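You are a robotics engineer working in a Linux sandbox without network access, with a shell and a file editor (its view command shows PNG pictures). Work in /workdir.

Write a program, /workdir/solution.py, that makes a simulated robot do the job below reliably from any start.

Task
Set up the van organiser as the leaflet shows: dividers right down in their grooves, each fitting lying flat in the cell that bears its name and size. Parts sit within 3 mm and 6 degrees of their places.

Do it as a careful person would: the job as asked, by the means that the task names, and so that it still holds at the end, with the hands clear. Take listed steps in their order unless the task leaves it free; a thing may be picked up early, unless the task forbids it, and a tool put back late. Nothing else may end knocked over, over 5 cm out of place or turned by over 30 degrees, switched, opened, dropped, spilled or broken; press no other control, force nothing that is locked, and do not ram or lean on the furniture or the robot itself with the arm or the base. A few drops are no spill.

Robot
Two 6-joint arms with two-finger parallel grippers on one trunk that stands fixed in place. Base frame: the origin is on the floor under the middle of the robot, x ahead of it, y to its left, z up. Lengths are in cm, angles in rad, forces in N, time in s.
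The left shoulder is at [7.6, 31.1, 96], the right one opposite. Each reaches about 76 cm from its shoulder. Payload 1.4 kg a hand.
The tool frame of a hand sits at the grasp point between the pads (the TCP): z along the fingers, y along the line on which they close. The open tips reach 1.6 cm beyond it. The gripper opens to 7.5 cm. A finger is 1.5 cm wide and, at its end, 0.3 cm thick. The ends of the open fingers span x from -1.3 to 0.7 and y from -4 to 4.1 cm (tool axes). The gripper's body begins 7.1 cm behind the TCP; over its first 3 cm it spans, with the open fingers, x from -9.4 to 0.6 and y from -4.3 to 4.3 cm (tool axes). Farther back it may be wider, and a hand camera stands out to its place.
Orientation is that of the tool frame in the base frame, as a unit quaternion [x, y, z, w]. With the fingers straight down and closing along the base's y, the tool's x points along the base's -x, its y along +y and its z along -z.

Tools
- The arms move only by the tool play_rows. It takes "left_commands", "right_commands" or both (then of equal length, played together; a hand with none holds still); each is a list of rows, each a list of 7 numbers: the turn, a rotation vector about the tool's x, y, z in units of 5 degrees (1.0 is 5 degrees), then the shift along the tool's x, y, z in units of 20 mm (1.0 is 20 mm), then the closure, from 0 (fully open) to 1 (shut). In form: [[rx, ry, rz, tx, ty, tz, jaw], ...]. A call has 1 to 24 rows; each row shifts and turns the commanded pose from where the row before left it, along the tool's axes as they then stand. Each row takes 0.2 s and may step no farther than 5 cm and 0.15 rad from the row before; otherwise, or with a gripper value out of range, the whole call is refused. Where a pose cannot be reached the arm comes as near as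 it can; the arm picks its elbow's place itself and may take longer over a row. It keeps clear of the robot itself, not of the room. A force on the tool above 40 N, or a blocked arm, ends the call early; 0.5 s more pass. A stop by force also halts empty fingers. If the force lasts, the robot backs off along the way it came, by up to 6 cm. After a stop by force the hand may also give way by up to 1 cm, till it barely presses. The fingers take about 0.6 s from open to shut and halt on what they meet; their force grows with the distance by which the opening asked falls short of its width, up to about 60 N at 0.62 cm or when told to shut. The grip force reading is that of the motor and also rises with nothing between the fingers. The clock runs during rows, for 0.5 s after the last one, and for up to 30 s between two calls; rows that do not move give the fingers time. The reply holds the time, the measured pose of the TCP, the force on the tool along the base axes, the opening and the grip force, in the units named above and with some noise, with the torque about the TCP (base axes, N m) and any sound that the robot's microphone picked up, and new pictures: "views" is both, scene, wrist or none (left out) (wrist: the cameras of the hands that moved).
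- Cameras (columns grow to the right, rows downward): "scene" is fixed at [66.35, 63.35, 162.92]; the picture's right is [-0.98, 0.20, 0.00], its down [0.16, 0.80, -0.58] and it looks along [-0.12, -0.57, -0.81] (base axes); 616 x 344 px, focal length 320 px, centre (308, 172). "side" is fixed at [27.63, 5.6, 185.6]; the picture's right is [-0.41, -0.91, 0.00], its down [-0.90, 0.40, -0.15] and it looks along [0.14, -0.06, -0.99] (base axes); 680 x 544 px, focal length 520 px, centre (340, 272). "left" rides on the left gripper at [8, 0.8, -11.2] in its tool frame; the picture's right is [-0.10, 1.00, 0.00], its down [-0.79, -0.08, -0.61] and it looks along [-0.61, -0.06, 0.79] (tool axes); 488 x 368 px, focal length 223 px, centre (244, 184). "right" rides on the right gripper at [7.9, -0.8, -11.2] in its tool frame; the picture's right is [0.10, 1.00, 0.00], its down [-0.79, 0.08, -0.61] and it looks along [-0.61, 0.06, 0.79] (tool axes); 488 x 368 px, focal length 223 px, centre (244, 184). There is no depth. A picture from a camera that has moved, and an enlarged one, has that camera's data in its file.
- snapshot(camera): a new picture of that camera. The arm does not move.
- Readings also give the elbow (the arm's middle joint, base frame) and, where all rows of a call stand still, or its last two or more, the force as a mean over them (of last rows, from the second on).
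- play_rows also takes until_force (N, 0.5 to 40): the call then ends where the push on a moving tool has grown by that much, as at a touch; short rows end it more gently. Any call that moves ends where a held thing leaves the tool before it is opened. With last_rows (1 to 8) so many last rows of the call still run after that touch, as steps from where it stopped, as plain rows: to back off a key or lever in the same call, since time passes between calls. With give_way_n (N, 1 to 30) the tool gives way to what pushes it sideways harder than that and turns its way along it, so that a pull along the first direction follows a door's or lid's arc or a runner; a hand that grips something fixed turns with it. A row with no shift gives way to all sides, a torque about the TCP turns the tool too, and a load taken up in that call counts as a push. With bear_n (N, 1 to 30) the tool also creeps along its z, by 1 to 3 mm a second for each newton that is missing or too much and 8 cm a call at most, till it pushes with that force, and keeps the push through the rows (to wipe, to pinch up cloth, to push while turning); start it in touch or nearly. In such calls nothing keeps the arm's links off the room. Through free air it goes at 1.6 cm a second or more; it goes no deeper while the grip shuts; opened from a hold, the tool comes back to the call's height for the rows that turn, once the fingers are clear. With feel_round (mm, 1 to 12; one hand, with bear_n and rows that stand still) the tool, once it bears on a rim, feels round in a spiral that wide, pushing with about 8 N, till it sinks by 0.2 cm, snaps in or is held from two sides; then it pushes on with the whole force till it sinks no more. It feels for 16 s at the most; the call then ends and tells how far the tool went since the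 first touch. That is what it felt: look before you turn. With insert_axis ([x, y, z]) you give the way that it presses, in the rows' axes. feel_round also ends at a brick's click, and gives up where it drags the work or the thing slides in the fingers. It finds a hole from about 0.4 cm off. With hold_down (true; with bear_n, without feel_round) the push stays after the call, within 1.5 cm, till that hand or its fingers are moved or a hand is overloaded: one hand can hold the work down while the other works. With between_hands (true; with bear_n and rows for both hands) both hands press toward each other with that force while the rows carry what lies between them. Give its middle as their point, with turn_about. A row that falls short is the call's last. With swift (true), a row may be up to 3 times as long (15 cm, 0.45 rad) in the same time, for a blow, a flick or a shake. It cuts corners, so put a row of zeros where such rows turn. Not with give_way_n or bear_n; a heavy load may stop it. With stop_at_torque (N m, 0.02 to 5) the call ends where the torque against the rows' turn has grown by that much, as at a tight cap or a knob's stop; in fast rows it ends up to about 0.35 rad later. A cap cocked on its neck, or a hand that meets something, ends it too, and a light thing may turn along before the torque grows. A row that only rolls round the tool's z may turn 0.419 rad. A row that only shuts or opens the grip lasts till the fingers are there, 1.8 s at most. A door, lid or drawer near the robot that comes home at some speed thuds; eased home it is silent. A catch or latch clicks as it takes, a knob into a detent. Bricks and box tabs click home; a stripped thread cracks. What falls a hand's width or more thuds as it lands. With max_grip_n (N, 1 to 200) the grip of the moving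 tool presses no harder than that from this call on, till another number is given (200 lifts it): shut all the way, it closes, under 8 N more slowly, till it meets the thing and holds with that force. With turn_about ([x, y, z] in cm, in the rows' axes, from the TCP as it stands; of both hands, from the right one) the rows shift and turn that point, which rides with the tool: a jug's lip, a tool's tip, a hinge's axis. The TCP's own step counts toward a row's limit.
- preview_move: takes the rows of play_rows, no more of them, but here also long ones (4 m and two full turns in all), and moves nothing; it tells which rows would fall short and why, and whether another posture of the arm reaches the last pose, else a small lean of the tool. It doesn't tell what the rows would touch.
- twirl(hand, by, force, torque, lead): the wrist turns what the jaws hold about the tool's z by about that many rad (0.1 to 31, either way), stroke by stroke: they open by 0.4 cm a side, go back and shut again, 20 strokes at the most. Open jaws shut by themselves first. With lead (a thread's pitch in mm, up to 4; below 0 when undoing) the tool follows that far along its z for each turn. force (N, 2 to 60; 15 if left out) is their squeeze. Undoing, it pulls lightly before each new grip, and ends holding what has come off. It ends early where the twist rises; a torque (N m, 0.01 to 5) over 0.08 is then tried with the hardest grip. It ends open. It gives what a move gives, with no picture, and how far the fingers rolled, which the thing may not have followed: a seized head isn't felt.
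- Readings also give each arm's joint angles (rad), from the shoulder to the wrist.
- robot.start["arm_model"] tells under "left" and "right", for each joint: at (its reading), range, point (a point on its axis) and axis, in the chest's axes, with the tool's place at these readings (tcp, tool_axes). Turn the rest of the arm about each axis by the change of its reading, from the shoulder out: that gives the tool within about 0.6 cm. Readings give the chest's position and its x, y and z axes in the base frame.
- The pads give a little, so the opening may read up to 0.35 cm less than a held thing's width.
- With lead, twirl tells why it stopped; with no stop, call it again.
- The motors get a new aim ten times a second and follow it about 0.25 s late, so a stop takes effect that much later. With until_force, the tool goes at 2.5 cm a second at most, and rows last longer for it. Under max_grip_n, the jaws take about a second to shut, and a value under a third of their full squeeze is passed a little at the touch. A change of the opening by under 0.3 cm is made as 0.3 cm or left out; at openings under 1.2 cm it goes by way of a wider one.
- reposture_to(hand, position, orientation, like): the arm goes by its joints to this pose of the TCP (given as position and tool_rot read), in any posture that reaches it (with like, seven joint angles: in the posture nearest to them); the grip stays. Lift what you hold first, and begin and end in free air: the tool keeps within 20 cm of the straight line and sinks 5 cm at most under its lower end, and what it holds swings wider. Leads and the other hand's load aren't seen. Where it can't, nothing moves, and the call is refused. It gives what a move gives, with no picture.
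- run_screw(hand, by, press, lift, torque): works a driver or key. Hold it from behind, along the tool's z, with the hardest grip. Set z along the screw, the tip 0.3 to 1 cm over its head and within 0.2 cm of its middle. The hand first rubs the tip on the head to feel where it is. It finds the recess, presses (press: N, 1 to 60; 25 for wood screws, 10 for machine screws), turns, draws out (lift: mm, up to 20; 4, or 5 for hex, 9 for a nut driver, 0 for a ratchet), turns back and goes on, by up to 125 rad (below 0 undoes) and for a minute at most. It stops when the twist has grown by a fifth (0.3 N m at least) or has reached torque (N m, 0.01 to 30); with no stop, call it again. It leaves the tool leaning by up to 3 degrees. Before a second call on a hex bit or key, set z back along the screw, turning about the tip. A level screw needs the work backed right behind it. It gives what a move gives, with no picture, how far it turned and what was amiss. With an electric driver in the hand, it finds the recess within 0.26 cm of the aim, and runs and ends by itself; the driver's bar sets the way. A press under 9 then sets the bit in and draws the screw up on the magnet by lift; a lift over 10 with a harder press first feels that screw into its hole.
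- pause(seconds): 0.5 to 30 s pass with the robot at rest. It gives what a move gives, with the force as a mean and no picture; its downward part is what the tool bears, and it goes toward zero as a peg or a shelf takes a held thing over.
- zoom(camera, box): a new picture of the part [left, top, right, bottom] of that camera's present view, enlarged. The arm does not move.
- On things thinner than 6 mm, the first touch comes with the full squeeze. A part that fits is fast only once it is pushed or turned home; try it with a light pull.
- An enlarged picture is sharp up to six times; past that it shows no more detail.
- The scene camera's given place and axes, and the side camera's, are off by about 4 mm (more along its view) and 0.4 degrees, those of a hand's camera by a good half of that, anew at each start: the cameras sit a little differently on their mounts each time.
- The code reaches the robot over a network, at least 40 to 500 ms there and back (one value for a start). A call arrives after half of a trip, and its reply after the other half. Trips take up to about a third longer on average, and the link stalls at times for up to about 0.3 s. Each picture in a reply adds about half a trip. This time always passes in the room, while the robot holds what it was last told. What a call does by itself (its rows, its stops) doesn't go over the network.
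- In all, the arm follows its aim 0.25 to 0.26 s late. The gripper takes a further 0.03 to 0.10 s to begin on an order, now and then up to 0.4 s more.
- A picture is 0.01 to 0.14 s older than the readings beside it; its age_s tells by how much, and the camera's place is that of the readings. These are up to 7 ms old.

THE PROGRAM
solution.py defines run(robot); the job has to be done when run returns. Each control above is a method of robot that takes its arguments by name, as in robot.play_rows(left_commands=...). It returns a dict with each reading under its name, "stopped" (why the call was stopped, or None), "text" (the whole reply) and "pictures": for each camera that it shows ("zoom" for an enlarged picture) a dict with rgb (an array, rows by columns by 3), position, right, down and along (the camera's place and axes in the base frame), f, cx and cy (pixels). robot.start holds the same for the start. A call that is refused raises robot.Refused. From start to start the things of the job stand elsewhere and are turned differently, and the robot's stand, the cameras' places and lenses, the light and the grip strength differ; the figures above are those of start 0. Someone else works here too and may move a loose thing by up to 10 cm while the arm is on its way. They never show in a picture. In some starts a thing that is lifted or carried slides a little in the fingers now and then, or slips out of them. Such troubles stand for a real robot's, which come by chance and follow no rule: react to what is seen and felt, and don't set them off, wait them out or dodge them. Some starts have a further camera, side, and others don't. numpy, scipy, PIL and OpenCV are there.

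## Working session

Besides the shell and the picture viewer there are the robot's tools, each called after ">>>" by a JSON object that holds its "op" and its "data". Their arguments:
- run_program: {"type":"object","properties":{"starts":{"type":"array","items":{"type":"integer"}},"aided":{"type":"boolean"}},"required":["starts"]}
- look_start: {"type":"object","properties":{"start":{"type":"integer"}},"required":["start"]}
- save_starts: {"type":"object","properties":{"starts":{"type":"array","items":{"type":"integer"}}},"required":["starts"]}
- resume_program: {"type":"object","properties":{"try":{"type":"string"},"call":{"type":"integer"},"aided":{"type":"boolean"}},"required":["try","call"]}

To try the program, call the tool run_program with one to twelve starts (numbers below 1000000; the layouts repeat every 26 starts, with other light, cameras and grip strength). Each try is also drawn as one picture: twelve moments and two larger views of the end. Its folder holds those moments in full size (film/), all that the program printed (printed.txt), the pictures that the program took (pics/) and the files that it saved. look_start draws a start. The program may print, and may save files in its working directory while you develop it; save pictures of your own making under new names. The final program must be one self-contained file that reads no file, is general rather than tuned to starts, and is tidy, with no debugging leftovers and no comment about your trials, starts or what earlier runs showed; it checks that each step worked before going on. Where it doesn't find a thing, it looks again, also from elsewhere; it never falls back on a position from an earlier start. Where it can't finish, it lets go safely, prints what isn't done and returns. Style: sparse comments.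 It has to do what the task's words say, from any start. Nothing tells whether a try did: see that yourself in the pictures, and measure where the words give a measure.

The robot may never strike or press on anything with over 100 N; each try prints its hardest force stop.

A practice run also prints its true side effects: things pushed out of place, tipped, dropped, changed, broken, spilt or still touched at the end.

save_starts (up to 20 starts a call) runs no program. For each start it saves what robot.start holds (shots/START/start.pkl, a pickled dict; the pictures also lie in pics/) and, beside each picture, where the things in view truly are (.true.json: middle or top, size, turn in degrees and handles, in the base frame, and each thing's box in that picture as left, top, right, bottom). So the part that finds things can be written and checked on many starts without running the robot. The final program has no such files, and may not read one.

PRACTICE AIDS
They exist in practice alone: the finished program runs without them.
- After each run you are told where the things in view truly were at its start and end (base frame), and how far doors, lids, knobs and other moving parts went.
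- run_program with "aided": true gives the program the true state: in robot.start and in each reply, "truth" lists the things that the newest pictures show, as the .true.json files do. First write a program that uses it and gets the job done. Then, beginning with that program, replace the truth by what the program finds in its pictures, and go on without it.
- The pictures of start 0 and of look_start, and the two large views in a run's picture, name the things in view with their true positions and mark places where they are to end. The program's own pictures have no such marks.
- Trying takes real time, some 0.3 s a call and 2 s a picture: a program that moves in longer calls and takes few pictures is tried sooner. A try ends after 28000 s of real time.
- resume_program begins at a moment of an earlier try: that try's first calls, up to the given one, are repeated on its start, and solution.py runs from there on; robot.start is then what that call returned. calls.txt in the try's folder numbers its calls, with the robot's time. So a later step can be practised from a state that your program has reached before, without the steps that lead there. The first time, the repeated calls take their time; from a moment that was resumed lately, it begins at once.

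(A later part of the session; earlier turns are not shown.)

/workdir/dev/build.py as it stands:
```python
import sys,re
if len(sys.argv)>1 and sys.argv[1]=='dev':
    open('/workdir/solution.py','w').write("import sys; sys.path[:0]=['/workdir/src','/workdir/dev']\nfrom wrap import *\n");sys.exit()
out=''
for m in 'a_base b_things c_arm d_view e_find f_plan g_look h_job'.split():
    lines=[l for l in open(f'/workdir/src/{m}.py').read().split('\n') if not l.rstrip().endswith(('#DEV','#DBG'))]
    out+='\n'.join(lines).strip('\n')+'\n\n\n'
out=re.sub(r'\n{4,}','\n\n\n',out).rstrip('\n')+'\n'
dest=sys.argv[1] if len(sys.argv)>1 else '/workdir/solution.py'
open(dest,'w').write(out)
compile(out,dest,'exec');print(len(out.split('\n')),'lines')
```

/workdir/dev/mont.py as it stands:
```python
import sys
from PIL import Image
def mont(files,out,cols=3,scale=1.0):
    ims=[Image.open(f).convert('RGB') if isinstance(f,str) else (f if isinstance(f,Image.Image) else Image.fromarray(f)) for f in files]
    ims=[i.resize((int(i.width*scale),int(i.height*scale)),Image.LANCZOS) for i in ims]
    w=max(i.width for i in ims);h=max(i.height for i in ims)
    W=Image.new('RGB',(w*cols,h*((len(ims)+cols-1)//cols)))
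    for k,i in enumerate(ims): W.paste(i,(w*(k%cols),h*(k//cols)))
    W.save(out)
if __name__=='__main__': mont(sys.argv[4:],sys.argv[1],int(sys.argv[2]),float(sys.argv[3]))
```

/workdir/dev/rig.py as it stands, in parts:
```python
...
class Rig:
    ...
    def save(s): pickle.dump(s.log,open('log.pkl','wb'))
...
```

```bash
cd /workdir && grep -n -v "play_rows\|zoom" runs/028_start125/calls.txt | head; tail -1 runs/028_start125/calls.txt; ls runs/028_start125/film; ls runs/028_start125/pics | wc -l; cat dev/zs.py
```

```text
1023 1885.1 s play_rows
00_0s.png
01_52s.png
02_101s.png
03_178s.png
04_283s.png
05_437s.png
06_670s.png
07_829s.png
08_1025s.png
09_1262s.png
10_1557s.png
11_1885s.png
732
import re,glob,sys,os
sys.path.insert(0,'/workdir/dev')
from mont import mont
from PIL import Image,ImageDraw
os.chdir('/workdir/runs/'+sys.argv[1]);t0,t1=float(sys.argv[2]),float(sys.argv[3]);which=sys.argv[4]
z=[(int(l.split()[0]),float(l.split()[1])) for l in open('calls.txt') if 'zoom' in l]
key=lambda f:int(f[5:].split('_')[0])
zp=sorted(glob.glob('pics/*_zoom.png'),key=key);allp=sorted(glob.glob('pics/*.png'),key=key);sel=[]
for (n,t),f in zip(z,zp):
    if t0<=t<=t1:
        w=allp[allp.index(f)-1]
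        for g in [w]*('w' in which)+[f]*('z' in which):
            im=Image.open(g).convert('RGB').resize((244,184));ImageDraw.Draw(im).text((2,2),f'{n} {t:.0f}s {w[5:-4]}',fill=(255,0,255));sel.append(im)
print(len(sel));mont(sel[:42],'/workdir/view/a.png',7,1)
```

View /workdir/runs/028_start125/film.png

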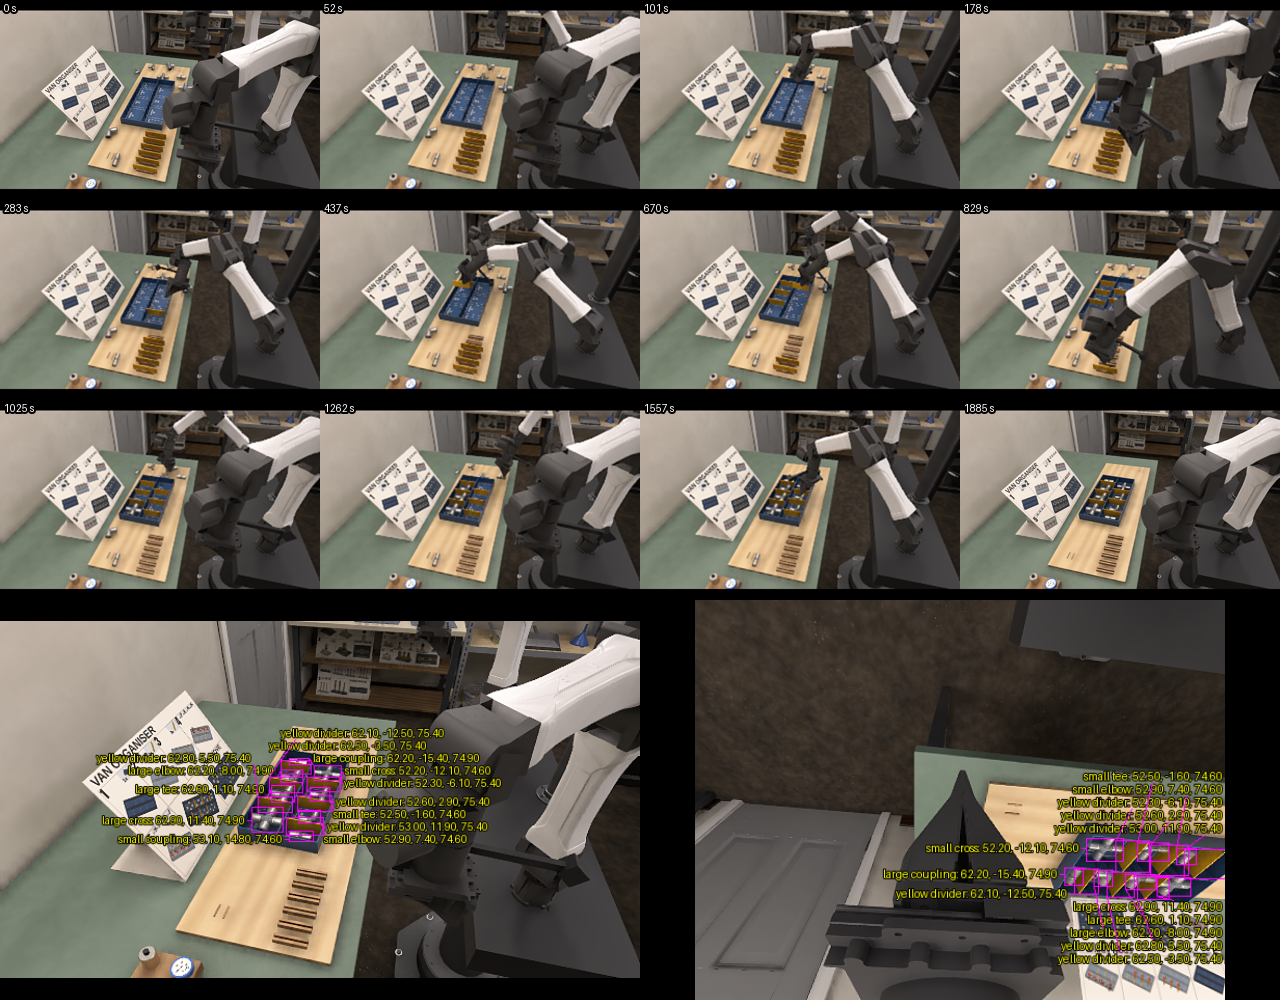

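```bash
cd /workdir && python3 -c "
from PIL import Image
import glob
fs=sorted(glob.glob('runs/028_start125/film/*.png'))
ims=[Image.open(f).convert('RGB') for f in fs]
print(ims[0].size)
sel=[ims[i] for i in (1,2,3,4,5,11)]
w,h=sel[0].size
box=(int(w*0.2),int(h*0.2),int(w*0.7),int(h*0.95))
cw,ch=box[2]-box[0],box[3]-box[1]
s=430/cw
out=Image.new('RGB',(430*3,int(ch*s)*2))
for k,im in enumerate(sel):
    out.paste(im.crop(box).resize((430,int(ch*s)),Image.LANCZOS),((k%3)*430,(k//3)*int(ch*s)))
out.save('view/a.png')
"
```

```text
(640, 400)
```

View /workdir/view/a.png

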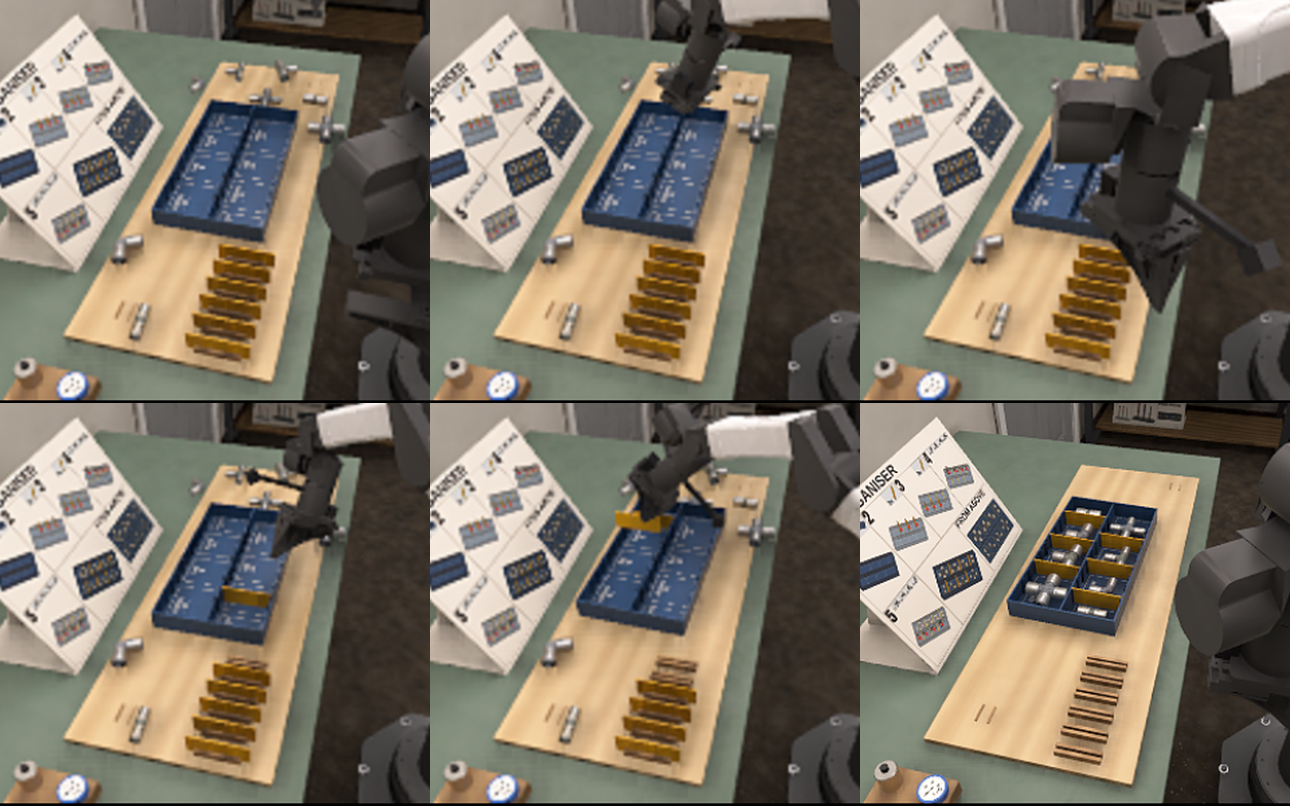

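```bash
cd /workdir && python3 dev/zs.py 028_start125 280 480 wz
```

```text
30
```

View /workdir/view/a.png

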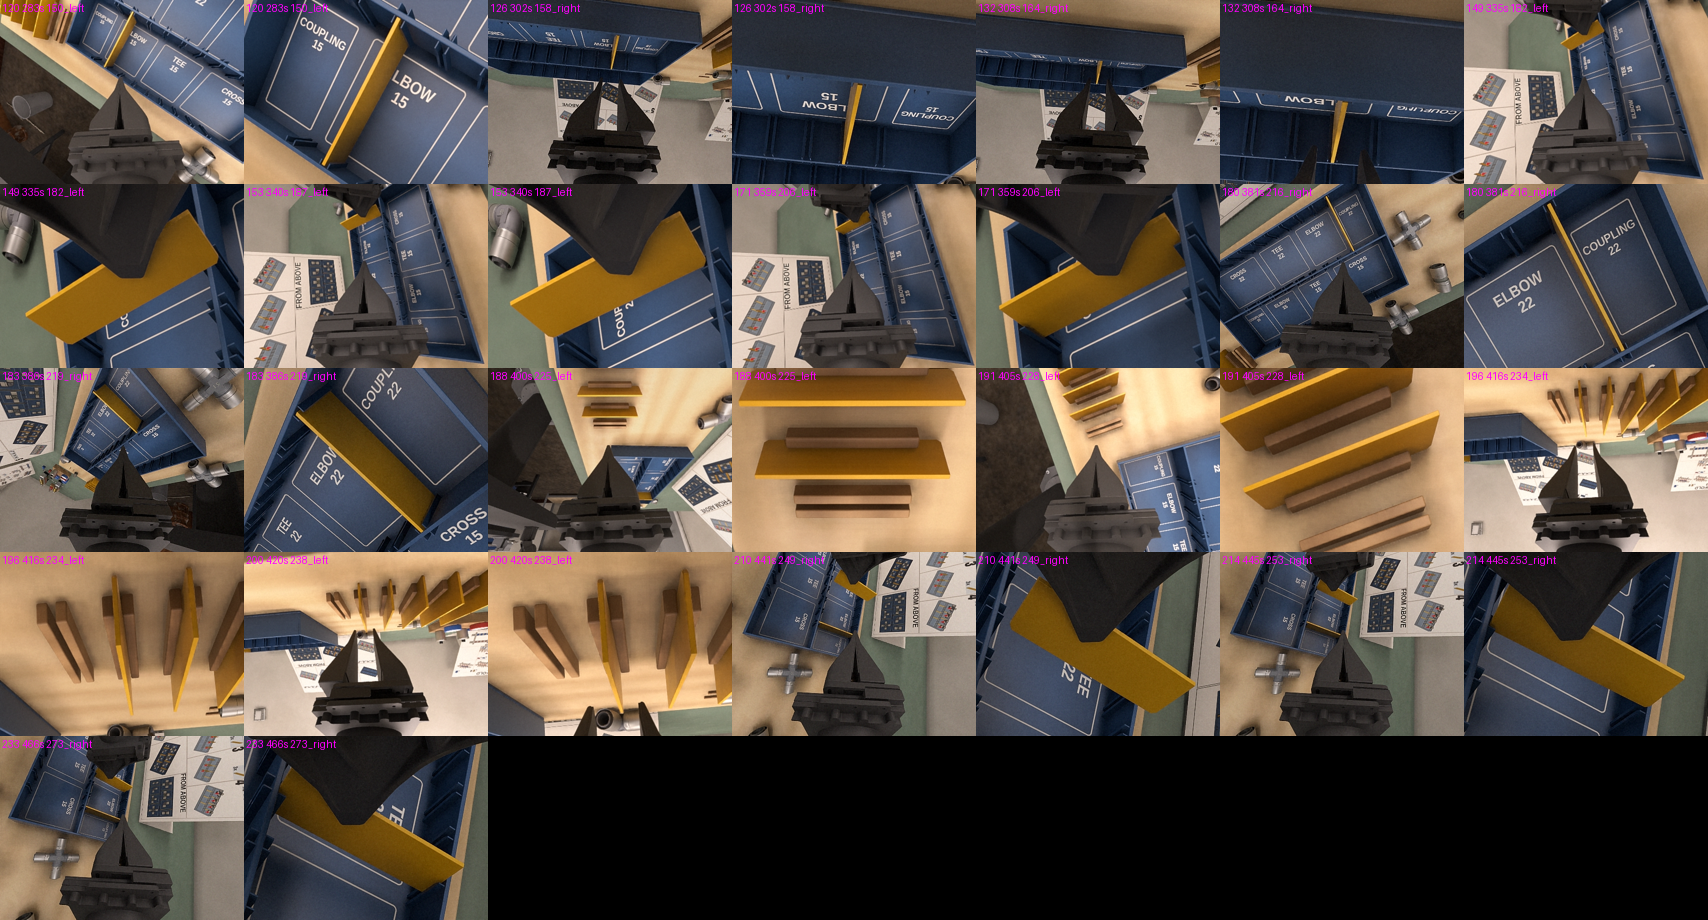

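```bash
cd /workdir && cp solution.py dev/solution_028.py && python3 dev/build.py dev && cat solution.py | head -30; df -h /workdir | tail -1; free -g | head -2
```

```text
import sys; sys.path[:0]=['/workdir/src','/workdir/dev']
from wrap import *
/dev/vda        252G   19G   64G  23% /
               total        used        free      shared  buff/cache   available
Mem:               3           0           3           0           0           3
```

>>> {"op": "run_program", "data": {"starts": [111,125,132,133,134,135,136,139,142,143,146,152], "aided": true}}

```text
start 111: the program ran to its end; ended at 3426 s after 1545 calls; force stops 0; side effects: van large coupling on the floor; picture: runs/029_start111/film.png
truly, at the start (base frame, cm): large cross middle [38.9, -29.6, 74.2], turned 36.0 degrees; yellow divider middle [47.8, 42.0, 75.0], turned -90.0 degrees; large tee middle [40.2, -17.2, 74.5], turned 135.0 degrees; yellow divider middle [47.8, 38.6, 75.0], turned -90.0 degrees; large elbow middle [62.1, 33.8, 74.5], turned 122.0 degrees; yellow divider middle [47.8, 35.2, 75.0], turned -90.0 degrees; large coupling middle [40.8, -40.2, 74.5], turned -25.0 degrees; small coupling middle [74.8, 34.4, 73.0], turned 157.0 degrees; yellow divider middle [47.8, 31.8, 75.0], turned -90.0 degrees; small elbow middle [69.2, -23.5, 74.2], turned -103.0 degrees; yellow divider middle [47.8, 28.4, 75.0], turned -90.0 degrees; small tee middle [62.3, -32.8, 74.2], turned -11.0 degrees; yellow divider middle [47.8, 25.0, 75.0], turned -90.0 degrees; small cross middle [55.3, -23.5, 74.2], turned -85.0 degrees; van organiser middle [56.3, 2.0, 75.2], turned -90.0 degrees; organiser kit board middle [55.3, 2.0, 73.2], turned -90.0 degrees
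truly, at the end (base frame, cm): large cross middle [61.2, 14.0, 74.9], turned 1.0 degrees; yellow divider middle [51.2, 13.9, 75.4], turned -90.0 degrees; large tee middle [61.3, 3.5, 74.9], turned -89.0 degrees; yellow divider middle [51.2, 4.9, 75.4], turned -90.0 degrees; large elbow middle [61.3, -5.5, 74.9], turned -90.0 degrees; yellow divider middle [51.3, -4.2, 75.4], turned -90.0 degrees; large coupling middle [76.1, -89.1, 1.3], turned 128.0 degrees; small coupling middle [51.1, 16.9, 74.6], turned -180.0 degrees; yellow divider middle [61.3, 7.9, 75.4], turned -90.0 degrees; small elbow middle [51.3, 9.3, 74.6], turned -89.0 degrees; yellow divider middle [61.3, -1.1, 75.4], turned -90.0 degrees; small tee middle [51.3, 0.3, 74.6], turned -90.0 degrees; yellow divider middle [61.5, -10.1, 75.4], turned -90.0 degrees; small cross middle [51.3, -10.1, 74.6], turned -90.0 degrees
Stopped: it is taking too long.
Not in place: cross 22, coupling 22

start 125: the program ran to its end; ended at 1882 s after 991 calls; force stops 0; side effects: none; picture: runs/029_start125/film.png
truly, at the start (base frame, cm): large cross middle [39.5, -14.2, 74.5], turned 3.0 degrees; yellow divider middle [47.8, 42.0, 75.0], turned -90.0 degrees; large tee middle [52.8, -37.5, 74.5], turned 112.0 degrees; yellow divider middle [47.8, 38.6, 75.0], turned -90.0 degrees; large elbow middle [68.2, 27.6, 74.5], turned 111.0 degrees; yellow divider middle [47.8, 35.2, 75.0], turned -90.0 degrees; large coupling middle [43.5, -25.4, 74.5], turned 175.0 degrees; small coupling middle [60.5, 40.3, 74.2], turned -85.0 degrees; yellow divider middle [47.8, 31.8, 75.0], turned -90.0 degrees; small elbow middle [74.7, -28.2, 73.0], turned -34.0 degrees; yellow divider middle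 [47.8, 28.4, 75.0], turned -90.0 degrees; small tee middle [65.8, -34.5, 74.2], turned -82.0 degrees; yellow divider middle [47.8, 25.0, 75.0], turned -90.0 degrees; small cross middle [55.3, -23.5, 74.2], turned -85.0 degrees; van organiser middle [56.3, 2.0, 75.2], turned -90.0 degrees; organiser kit board middle [55.3, 2.0, 73.2], turned -90.0 degrees
truly, at the end (base frame, cm): large cross middle [61.2, 14.0, 74.9], turned 90.0 degrees; yellow divider middle [51.2, 14.1, 75.4], turned -90.0 degrees; large tee middle [61.2, 3.6, 74.9], turned -90.0 degrees; yellow divider middle [51.2, 5.0, 75.4], turned -90.0 degrees; large elbow middle [61.2, -5.7, 74.9], turned -90.0 degrees; yellow divider middle [51.1, -4.0, 75.4], turned -90.0 degrees; large coupling middle [61.3, -12.8, 74.9], turned 180.0 degrees; small coupling middle [51.1, 17.1, 74.6], turned 180.0 degrees; yellow divider middle [61.2, 8.1, 75.4], turned -90.0 degrees; small elbow middle [51.2, 9.5, 74.6], turned -90.0 degrees; yellow divider middle [61.3, -0.9, 75.4], turned -90.0 degrees; small tee middle [51.2, 0.6, 74.6], turned -90.0 degrees; yellow divider middle [61.3, -10.0, 75.4], turned -90.0 degrees; small cross middle [51.1, -9.9, 74.6], turned -1.0 degrees
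All dividers and fittings are in place.

start 132: the program ran to its end; ended at 1774 s after 1060 calls; force stops 0; side effects: none; picture: runs/029_start132/film.png
truly, at the start (base frame, cm): large cross middle [40.3, -29.3, 74.5], turned -8.0 degrees; yellow divider middle [47.8, 37.0, 75.0], turned -90.0 degrees; large tee middle [38.5, -44.9, 74.0], turned 102.0 degrees; yellow divider middle [47.8, 33.6, 75.0], turned -90.0 degrees; large elbow middle [67.4, 25.1, 74.5], turned 52.0 degrees; yellow divider middle [47.8, 30.2, 75.0], turned -90.0 degrees; large coupling middle [48.4, -46.3, 74.2], turned 82.0 degrees; small coupling middle [73.8, 35.3, 73.0], turned 91.0 degrees; yellow divider middle [47.8, 26.8, 75.0], turned -90.0 degrees; small elbow middle [72.5, -35.8, 73.6], turned 172.0 degrees; yellow divider middle [47.8, 23.4, 75.0], turned -90.0 degrees; small tee middle [64.7, -25.5, 74.2], turned 1.0 degrees; yellow divider middle [47.8, 20.0, 75.0], turned -90.0 degrees; small cross middle [55.3, -28.5, 74.2], turned -85.0 degrees; van organiser middle [56.3, -3.0, 75.2], turned -90.0 degrees; organiser kit board middle [55.3, -3.0, 73.2], turned -90.0 degrees
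truly, at the end (base frame, cm): large cross middle [60.9, 8.9, 74.9], turned 90.0 degrees; yellow divider middle [50.9, 8.9, 75.4], turned -90.0 degrees; large tee middle [61.2, -1.5, 74.9], turned -87.0 degrees; yellow divider middle [51.0, -0.1, 75.4], turned -90.0 degrees; large elbow middle [61.1, -10.5, 74.9], turned -91.0 degrees; yellow divider middle [51.0, -9.0, 75.4], turned -90.0 degrees; large coupling middle [61.2, -17.9, 74.9], turned -179.0 degrees; small coupling middle [50.9, 12.0, 74.6], turned 1.0 degrees; yellow divider middle [61.0, 3.0, 75.4], turned -90.0 degrees; small elbow middle [50.9, 4.3, 74.6], turned -90.0 degrees; yellow divider middle [61.1, -6.0, 75.4], turned -89.0 degrees; small tee middle [51.0, -4.6, 74.6], turned -90.0 degrees; yellow divider middle [61.2, -15.0, 75.4], turned -90.0 degrees; small cross middle [51.1, -15.0, 74.6], turned -90.0 degrees
All dividers and fittings are in place.

start 133: the program ran to its end; ended at 2159 s after 966 calls; force stops 0; side effects: none; picture: runs/029_start133/film.png
truly, at the start (base frame, cm): large cross middle [38.4, -38.2, 74.5], turned -66.0 degrees; yellow divider middle [42.8, 42.0, 75.0], turned -90.0 degrees; large tee middle [51.5, -33.4, 74.5], turned 67.0 degrees; yellow divider middle [42.8, 38.6, 75.0], turned -90.0 degrees; large elbow middle [64.3, 30.8, 74.5], turned 112.0 degrees; yellow divider middle [42.8, 35.2, 75.0], turned -90.0 degrees; large coupling middle [35.7, -10.1, 74.5], turned 140.0 degrees; small coupling middle [63.1, 23.9, 74.2], turned 173.0 degrees; yellow divider middle [42.8, 31.8, 75.0], turned -90.0 degrees; small elbow middle [68.6, -25.1, 73.1], turned -32.0 degrees; yellow divider middle [42.8, 28.4, 75.0], turned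 -90.0 degrees; small tee middle [65.8, -35.7, 74.2], turned 140.0 degrees; yellow divider middle [42.8, 25.0, 75.0], turned -90.0 degrees; small cross middle [39.3, -22.6, 74.2], turned 110.0 degrees; van organiser middle [51.3, 2.0, 75.2], turned -90.0 degrees; organiser kit board middle [50.3, 2.0, 73.2], turned -90.0 degrees
truly, at the end (base frame, cm): large cross middle [56.2, 13.8, 74.9], turned 0.0 degrees; yellow divider middle [46.1, 13.9, 75.4], turned -90.0 degrees; large tee middle [56.2, 3.4, 74.9], turned -90.0 degrees; yellow divider middle [46.1, 4.9, 75.4], turned -90.0 degrees; large elbow middle [56.3, -5.5, 74.9], turned -90.0 degrees; yellow divider middle [46.2, -4.1, 75.4], turned -90.0 degrees; large coupling middle [56.2, -13.0, 74.9], turned -180.0 degrees; small coupling middle [46.3, 16.9, 74.6], turned -180.0 degrees; yellow divider middle [56.2, 7.9, 75.4], turned -90.0 degrees; small elbow middle [46.1, 9.4, 74.6], turned -90.0 degrees; yellow divider middle [56.3, -1.0, 75.4], turned -90.0 degrees; small tee middle [46.1, 0.3, 74.6], turned -90.0 degrees; yellow divider middle [56.3, -10.1, 75.4], turned -90.0 degrees; small cross middle [46.1, -10.0, 74.6], turned 90.0 degrees; blue thermometer middle [59.8, 52.4, 74.3], turned -90.0 degrees
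All dividers and fittings are in place.

start 134: the program ran to its end; ended at 2267 s after 1136 calls; force stops 0; side effects: none; picture: runs/029_start134/film.png
truly, at the start (base frame, cm): large cross middle [41.9, -33.0, 74.5], turned -25.0 degrees; yellow divider middle [47.8, 37.0, 75.0], turned -90.0 degrees; large tee middle [54.3, -43.5, 74.5], turned 79.0 degrees; yellow divider middle [47.8, 33.6, 75.0], turned -90.0 degrees; large elbow middle [68.2, 23.8, 74.5], turned 106.0 degrees; yellow divider middle [47.8, 30.2, 75.0], turned -90.0 degrees; large coupling middle [46.5, -43.9, 74.5], turned -80.0 degrees; small coupling middle [65.9, 29.9, 74.2], turned 35.0 degrees; yellow divider middle [47.8, 26.8, 75.0], turned -90.0 degrees; small elbow middle [72.6, -37.7, 73.7], turned -6.0 degrees; yellow divider middle [47.8, 23.4, 75.0], turned -90.0 degrees; small tee middle [65.8, -39.5, 74.2], turned -82.0 degrees; yellow divider middle [47.8, 20.0, 75.0], turned -90.0 degrees; small cross middle [38.3, -12.2, 73.8], turned 136.0 degrees; van organiser middle [56.3, -3.0, 75.2], turned -90.0 degrees; organiser kit board middle [55.3, -3.0, 73.2], turned -90.0 degrees
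truly, at the end (base frame, cm): large cross middle [61.1, 9.2, 74.9], turned -90.0 degrees; yellow divider middle [51.0, 9.0, 75.4], turned -90.0 degrees; large tee middle [61.2, -1.4, 74.9], turned -90.0 degrees; yellow divider middle [51.0, 0.0, 75.4], turned -90.0 degrees; large elbow middle [61.1, -10.4, 74.9], turned -89.0 degrees; yellow divider middle [51.1, -8.9, 75.4], turned -90.0 degrees; large coupling middle [61.3, -17.8, 74.9], turned 0.0 degrees; small coupling middle [50.9, 12.0, 74.6], turned 0.0 degrees; yellow divider middle [61.1, 3.1, 75.4], turned -90.0 degrees; small elbow middle [51.0, 4.5, 74.6], turned -90.0 degrees; yellow divider middle [61.1, -5.9, 75.4], turned -90.0 degrees; small tee middle [51.1, -4.6, 74.6], turned -89.0 degrees; yellow divider middle [61.3, -14.9, 75.4], turned -90.0 degrees; small cross middle [51.2, -15.0, 74.6], turned 0.0 degrees
All dividers and fittings are in place.

start 135: the program ran to its end; ended at 2547 s after 1486 calls; force stops 0; side effects: none; picture: runs/029_start135/film.png
truly, at the start (base frame, cm): large cross middle [44.8, -23.5, 74.5], turned -83.0 degrees; yellow divider middle [47.8, 42.0, 75.0], turned -90.0 degrees; large tee middle [38.7, -11.8, 74.4], turned -134.0 degrees; yellow divider middle [47.8, 38.6, 75.0], turned -90.0 degrees; large elbow middle [61.0, 36.6, 74.5], turned 152.0 degrees; yellow divider middle [47.8, 35.2, 75.0], turned -90.0 degrees; large coupling middle [39.0, -34.6, 74.2], turned 1.0 degrees; small coupling middle [70.2, 36.6, 74.2], turned -46.0 degrees; yellow divider middle [47.8, 31.8, 75.0], turned -90.0 degrees; small elbow middle [73.9, -24.1, 73.0], turned -179.0 degrees; yellow divider middle [47.8, 28.4, 75.0], turned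 -90.0 degrees; small tee middle [70.3, -30.8, 74.2], turned -6.0 degrees; yellow divider middle [47.8, 25.0, 75.0], turned -90.0 degrees; small cross middle [55.3, -23.5, 74.2], turned -85.0 degrees; van organiser middle [56.3, 2.0, 75.2], turned -90.0 degrees; organiser kit board middle [55.3, 2.0, 73.2], turned -90.0 degrees
truly, at the end (base frame, cm): large cross middle [64.0, 9.9, 74.9], turned 91.0 degrees; yellow divider middle [53.9, 9.7, 75.4], turned -89.0 degrees; large tee middle [64.1, -0.7, 74.9], turned -89.0 degrees; yellow divider middle [54.0, 0.7, 75.4], turned -89.0 degrees; large elbow middle [64.2, -9.7, 74.9], turned -89.0 degrees; yellow divider middle [54.1, -8.3, 75.4], turned -89.0 degrees; large coupling middle [64.3, -17.1, 74.9], turned 1.0 degrees; small coupling middle [53.8, 12.8, 74.6], turned -180.0 degrees; yellow divider middle [64.1, 3.8, 75.4], turned -89.0 degrees; small elbow middle [53.9, 5.2, 74.6], turned -89.0 degrees; yellow divider middle [64.2, -5.2, 75.4], turned -89.0 degrees; small tee middle [54.1, -3.6, 74.6], turned -88.0 degrees; yellow divider middle [64.2, -14.2, 75.4], turned -89.0 degrees; small cross middle [54.3, -14.3, 74.6], turned -89.0 degrees
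All dividers and fittings are in place.

start 136: the program ran to its end; ended at 1382 s after 819 calls; force stops 0; side effects: none; picture: runs/029_start136/film.png
truly, at the start (base frame, cm): large cross middle [30.1, -19.1, 74.5], turned -117.0 degrees; yellow divider middle [37.8, 47.0, 75.0], turned -90.0 degrees; large tee middle [44.1, -34.6, 74.5], turned -173.0 degrees; yellow divider middle [37.8, 43.6, 75.0], turned -90.0 degrees; large elbow middle [58.1, 42.4, 74.5], turned 105.0 degrees; yellow divider middle [37.8, 40.2, 75.0], turned -90.0 degrees; large coupling middle [35.2, -33.7, 74.5], turned -149.0 degrees; small coupling middle [64.5, 33.5, 73.0], turned -82.0 degrees; yellow divider middle [37.8, 36.8, 75.0], turned -90.0 degrees; small elbow middle [58.6, -16.9, 74.2], turned -72.0 degrees; yellow divider middle [37.8, 33.4, 75.0], turned -90.0 degrees; small tee middle [58.6, -30.2, 74.2], turned 158.0 degrees; yellow divider middle [37.8, 30.0, 75.0], turned -90.0 degrees; small cross middle [45.9, -17.8, 74.2], turned -94.0 degrees; van organiser middle [46.3, 7.0, 75.2], turned -90.0 degrees; organiser kit board middle [45.3, 7.0, 73.2], turned -90.0 degrees
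truly, at the end (base frame, cm): large cross middle [51.2, 19.1, 74.9], turned -89.0 degrees; yellow divider middle [41.1, 19.0, 75.4], turned -90.0 degrees; large tee middle [51.3, 8.5, 74.9], turned -90.0 degrees; yellow divider middle [41.1, 9.9, 75.4], turned -90.0 degrees; large elbow middle [51.2, -0.6, 74.9], turned -91.0 degrees; yellow divider middle [41.2, 1.0, 75.4], turned -90.0 degrees; large coupling middle [51.2, -8.1, 74.9], turned 180.0 degrees; small coupling middle [41.2, 21.9, 74.6], turned -180.0 degrees; yellow divider middle [51.3, 12.9, 75.4], turned -90.0 degrees; small elbow middle [41.2, 14.5, 74.6], turned -90.0 degrees; yellow divider middle [51.3, 3.9, 75.4], turned -90.0 degrees; small tee middle [41.1, 5.4, 74.6], turned -90.0 degrees; yellow divider middle [51.3, -5.0, 75.4], turned -90.0 degrees; small cross middle [41.2, -5.0, 74.6], turned -90.0 degrees; blue thermometer middle [54.8, 57.4, 74.3], turned -90.0 degrees; red thermometer middle [54.8, 64.6, 74.3], turned -90.0 degrees
All dividers and fittings are in place.

start 139: the program ran to its end; ended at 1996 s after 1086 calls; force stops 0; side effects: none; picture: runs/029_start139/film.png
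truly, at the start (base frame, cm): large cross middle [43.3, -29.2, 74.5], turned -40.0 degrees; yellow divider middle [47.8, 37.0, 75.0], turned -90.0 degrees; large tee middle [50.9, -40.7, 74.5], turned -155.0 degrees; yellow divider middle [47.8, 33.6, 75.0], turned -90.0 degrees; large elbow middle [61.1, 26.2, 74.5], turned 152.0 degrees; yellow divider middle [47.8, 30.2, 75.0], turned -90.0 degrees; large coupling middle [38.2, -39.2, 74.2], turned -159.0 degrees; small coupling middle [69.4, 31.2, 74.2], turned -3.0 degrees; yellow divider middle [47.8, 26.8, 75.0], turned -90.0 degrees; small elbow middle [65.6, -33.2, 74.2], turned -12.0 degrees; yellow divider middle [47.8, 23.4, 75.0], turned -90.0 degrees; small tee middle [75.3, -33.2, 73.0], turned 12.0 degrees; yellow divider middle [47.8, 20.0, 75.0], turned -90.0 degrees; small cross middle [60.8, -41.7, 74.2], turned -179.0 degrees; van organiser middle [56.3, -3.0, 75.2], turned -90.0 degrees; organiser kit board middle [55.3, -3.0, 73.2], turned -90.0 degrees
truly, at the end (base frame, cm): large cross middle [61.1, 9.1, 74.9], turned 0.0 degrees; yellow divider middle [51.0, 9.0, 75.4], turned -89.0 degrees; large tee middle [61.5, -1.2, 74.9], turned -89.0 degrees; yellow divider middle [51.2, 0.1, 75.4], turned -89.0 degrees; large elbow middle [61.4, -10.2, 74.9], turned -90.0 degrees; yellow divider middle [51.4, -8.9, 75.4], turned -89.0 degrees; large coupling middle [61.6, -17.6, 74.9], turned -178.0 degrees; small coupling middle [51.1, 12.0, 74.6], turned 1.0 degrees; yellow divider middle [61.2, 3.3, 75.4], turned -89.0 degrees; small elbow middle [51.0, 4.6, 74.6], turned -88.0 degrees; yellow divider middle [61.4, -5.7, 75.4], turned -89.0 degrees; small tee middle [51.3, -4.4, 74.6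], turned -90.0 degrees; yellow divider middle [61.5, -14.8, 75.4], turned -89.0 degrees; small cross middle [51.5, -14.9, 74.6], turned -90.0 degrees
All dividers and fittings are in place.

start 142: the program ran to its end; ended at 1439 s after 826 calls; force stops 0; side effects: none; picture: runs/029_start142/film.png
truly, at the start (base frame, cm): large cross middle [33.9, -31.6, 74.2], turned 41.0 degrees; yellow divider middle [42.8, 27.0, 75.0], turned -90.0 degrees; large tee middle [49.3, -50.8, 74.5], turned -169.0 degrees; yellow divider middle [42.8, 23.6, 75.0], turned -90.0 degrees; large elbow middle [57.0, 18.5, 74.5], turned 77.0 degrees; yellow divider middle [42.8, 20.2, 75.0], turned -90.0 degrees; large coupling middle [39.0, -54.3, 74.5], turned 113.0 degrees; small coupling middle [70.0, 20.7, 73.0], turned 94.0 degrees; yellow divider middle [42.8, 16.8, 75.0], turned -90.0 degrees; small elbow middle [58.9, -35.7, 74.2], turned -155.0 degrees; yellow divider middle [42.8, 13.4, 75.0], turned -90.0 degrees; small tee middle [63.6, -47.6, 74.2], turned -106.0 degrees; yellow divider middle [42.8, 10.0, 75.0], turned -90.0 degrees; small cross middle [48.9, -39.3, 74.2], turned -164.0 degrees; blue thermometer middle [59.8, 37.4, 74.3], turned -90.0 degrees; red thermometer middle [59.8, 44.6, 74.3], turned -90.0 degrees
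truly, at the end (base frame, cm): large cross middle [56.1, -1.0, 74.9], turned 180.0 degrees; yellow divider middle [46.1, -1.0, 75.4], turned -90.0 degrees; large tee middle [56.3, -11.5, 74.9], turned -90.0 degrees; yellow divider middle [46.2, -10.0, 75.4], turned -90.0 degrees; large elbow middle [56.3, -20.5, 74.9], turned -90.0 degrees; yellow divider middle [46.2, -19.0, 75.4], turned -90.0 degrees; large coupling middle [56.3, -28.0, 74.9], turned -180.0 degrees; small coupling middle [46.0, 2.0, 74.6], turned 0.0 degrees; yellow divider middle [56.3, -7.0, 75.4], turned -90.0 degrees; small elbow middle [46.1, -5.5, 74.6], turned -90.0 degrees; yellow divider middle [56.2, -15.9, 75.4], turned -90.0 degrees; small tee middle [46.2, -14.5, 74.6], turned -90.0 degrees; yellow divider middle [56.3, -24.9, 75.4], turned -90.0 degrees; small cross middle [46.1, -24.9, 74.6], turned -180.0 degrees; blue valve cap middle [58.3, 51.5, 73.5], turned -90.0 degrees
All dividers and fittings are in place.

start 143: the program ran to its end; ended at 2266 s after 1072 calls; force stops 0; side effects: none; picture: runs/029_start143/film.png
truly, at the start (base frame, cm): large cross middle [44.8, -23.5, 74.5], turned -83.0 degrees; yellow divider middle [47.8, 42.0, 75.0], turned -90.0 degrees; large tee middle [56.7, -37.5, 74.5], turned -39.0 degrees; yellow divider middle [47.8, 38.6, 75.0], turned -90.0 degrees; large elbow middle [66.6, 28.4, 74.5], turned 66.0 degrees; yellow divider middle [47.8, 35.2, 75.0], turned -90.0 degrees; large coupling middle [43.8, -31.1, 74.5], turned 6.0 degrees; small coupling middle [62.0, 34.3, 74.2], turned -180.0 degrees; yellow divider middle [47.8, 31.8, 75.0], turned -90.0 degrees; small elbow middle [74.4, -34.5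, 73.0], turned -120.0 degrees; yellow divider middle [47.8, 28.4, 75.0], turned -90.0 degrees; small tee middle [65.8, -34.5, 74.2], turned -82.0 degrees; yellow divider middle [47.8, 25.0, 75.0], turned -90.0 degrees; small cross middle [55.3, -23.5, 74.2], turned -85.0 degrees; blue thermometer middle [64.8, 52.4, 74.3], turned -90.0 degrees; red thermometer middle [64.8, 59.6, 74.3], turned -90.0 degrees
truly, at the end (base frame, cm): large cross middle [61.0, 13.8, 74.9], turned 0.0 degrees; yellow divider middle [50.9, 13.7, 75.4], turned -89.0 degrees; large tee middle [61.1, 3.3, 74.9], turned -90.0 degrees; yellow divider middle [51.0, 4.7, 75.4], turned -89.0 degrees; large elbow middle [61.1, -5.8, 74.9], turned -89.0 degrees; yellow divider middle [51.0, -4.2, 75.4], turned -89.0 degrees; large coupling middle [61.2, -13.2, 74.9], turned 0.0 degrees; small coupling middle [50.9, 16.8, 74.6], turned -1.0 degrees; yellow divider middle [61.1, 7.8, 75.4], turned -89.0 degrees; small elbow middle [50.8, 9.3, 74.6], turned -89.0 degrees; yellow divider middle [61.1, -1.2, 75.4], turned -89.0 degrees; small tee middle [51.0, 0.1, 74.6], turned -89.0 degrees; yellow divider middle [61.2, -10.2, 75.4], turned -89.0 degrees; small cross middle [51.0, -10.3, 74.6], turned 0.0 degrees
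All dividers and fittings are in place.

start 146: the program ran to its end; ended at 1917 s after 1057 calls; force stops 0; side effects: none; picture: runs/029_start146/film.png
truly, at the start (base frame, cm): large cross middle [36.6, -38.6, 74.5], turned -100.0 degrees; yellow divider middle [42.8, 27.0, 75.0], turned -90.0 degrees; large tee middle [53.9, -50.5, 74.5], turned -168.0 degrees; yellow divider middle [42.8, 23.6, 75.0], turned -90.0 degrees; large elbow middle [66.8, 12.4, 74.0], turned -145.0 degrees; yellow divider middle [42.8, 20.2, 75.0], turned -90.0 degrees; large coupling middle [38.4, -64.8, 73.3], turned -17.0 degrees; small coupling middle [70.5, 22.2, 73.0], turned -107.0 degrees; yellow divider middle [42.8, 16.8, 75.0], turned -90.0 degrees; small elbow middle [63.1, -36.0, 74.2], turned -38.0 degrees; yellow divider middle [42.8, 13.4, 75.0], turned -90.0 degrees; small tee middle [70.5, -49.3, 73.0], turned -121.0 degrees; yellow divider middle [42.8, 10.0, 75.0], turned -90.0 degrees; small cross middle [53.0, -38.8, 74.2], turned -79.0 degrees; blue thermometer middle [59.8, 37.4, 74.3], turned -90.0 degrees; red thermometer middle [59.8, 44.6, 74.3], turned -90.0 degrees
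truly, at the end (base frame, cm): large cross middle [55.6, -2.3, 74.9], turned -1.0 degrees; yellow divider middle [45.7, -2.1, 75.4], turned -91.0 degrees; large tee middle [55.5, -12.8, 74.9], turned -91.0 degrees; yellow divider middle [45.4, -11.1, 75.4], turned -91.0 degrees; large elbow middle [55.4, -21.8, 74.9], turned -90.0 degrees; yellow divider middle [45.3, -20.1, 75.4], turned -91.0 degrees; large coupling middle [55.3, -29.3, 74.9], turned 0.0 degrees; small coupling middle [45.6, 0.9, 74.6], turned 179.0 degrees; yellow divider middle [55.6, -8.3, 75.4], turned -91.0 degrees; small elbow middle [45.6, -6.6, 74.6], turned -90.0 degrees; yellow divider middle [55.5, -17.3, 75.4], turned -91.0 degrees; small tee middle [45.4, -15.7, 74.6], turned -91.0 degrees; yellow divider middle [55.3, -26.3, 75.4], turned -91.0 degrees; small cross middle [45.1, -26.1, 74.6], turned -1.0 degrees; blue valve cap middle [58.3, 51.5, 73.5], turned -90.0 degrees
All dividers and fittings are in place.

start 152: the program ran to its end; ended at 2171 s after 1141 calls; force stops 0; side effects: none; picture: runs/029_start152/film.png
truly, at the start (base frame, cm): large cross middle [52.8, -37.1, 74.1], turned 172.0 degrees; yellow divider middle [47.8, 47.0, 75.0], turned -90.0 degrees; large tee middle [71.6, -37.8, 73.3], turned -170.0 degrees; yellow divider middle [47.8, 43.6, 75.0], turned -90.0 degrees; large elbow middle [69.9, 41.7, 74.5], turned -140.0 degrees; yellow divider middle [47.8, 40.2, 75.0], turned -90.0 degrees; large coupling middle [40.6, -15.0, 74.5], turned -11.0 degrees; small coupling middle [63.2, 30.7, 74.2], turned -107.0 degrees; yellow divider middle [47.8, 36.8, 75.0], turned -90.0 degrees; small elbow middle [63.6, -18.5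, 74.2], turned -174.0 degrees; yellow divider middle [47.8, 33.4, 75.0], turned -90.0 degrees; small tee middle [75.6, -25.3, 73.0], turned -149.0 degrees; yellow divider middle [47.8, 30.0, 75.0], turned -90.0 degrees; small cross middle [50.7, -20.3, 74.2], turned 72.0 degrees; van organiser middle [56.3, 7.0, 75.2], turned -90.0 degrees; organiser kit board middle [55.3, 7.0, 73.2], turned -90.0 degrees
truly, at the end (base frame, cm): large cross middle [61.3, 18.9, 74.9], turned -90.0 degrees; yellow divider middle [51.2, 19.0, 75.4], turned -90.0 degrees; large tee middle [61.4, 8.5, 74.9], turned -90.0 degrees; yellow divider middle [51.2, 9.9, 75.4], turned -90.0 degrees; large elbow middle [61.5, -0.6, 74.9], turned -92.0 degrees; yellow divider middle [51.4, 1.0, 75.4], turned -90.0 degrees; large coupling middle [61.5, -7.9, 74.9], turned 0.0 degrees; small coupling middle [51.3, 22.1, 74.6], turned -179.0 degrees; yellow divider middle [61.4, 13.0, 75.4], turned -90.0 degrees; small elbow middle [51.3, 14.5, 74.6], turned -90.0 degrees; yellow divider middle [61.4, 4.0, 75.4], turned -90.0 degrees; small tee middle [51.4, 5.4, 74.6], turned -90.0 degrees; yellow divider middle [61.5, -5.1, 75.4], turned -90.0 degrees; small cross middle [51.4, -5.0, 74.6], turned 90.0 degrees
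All dividers and fittings are in place.
```

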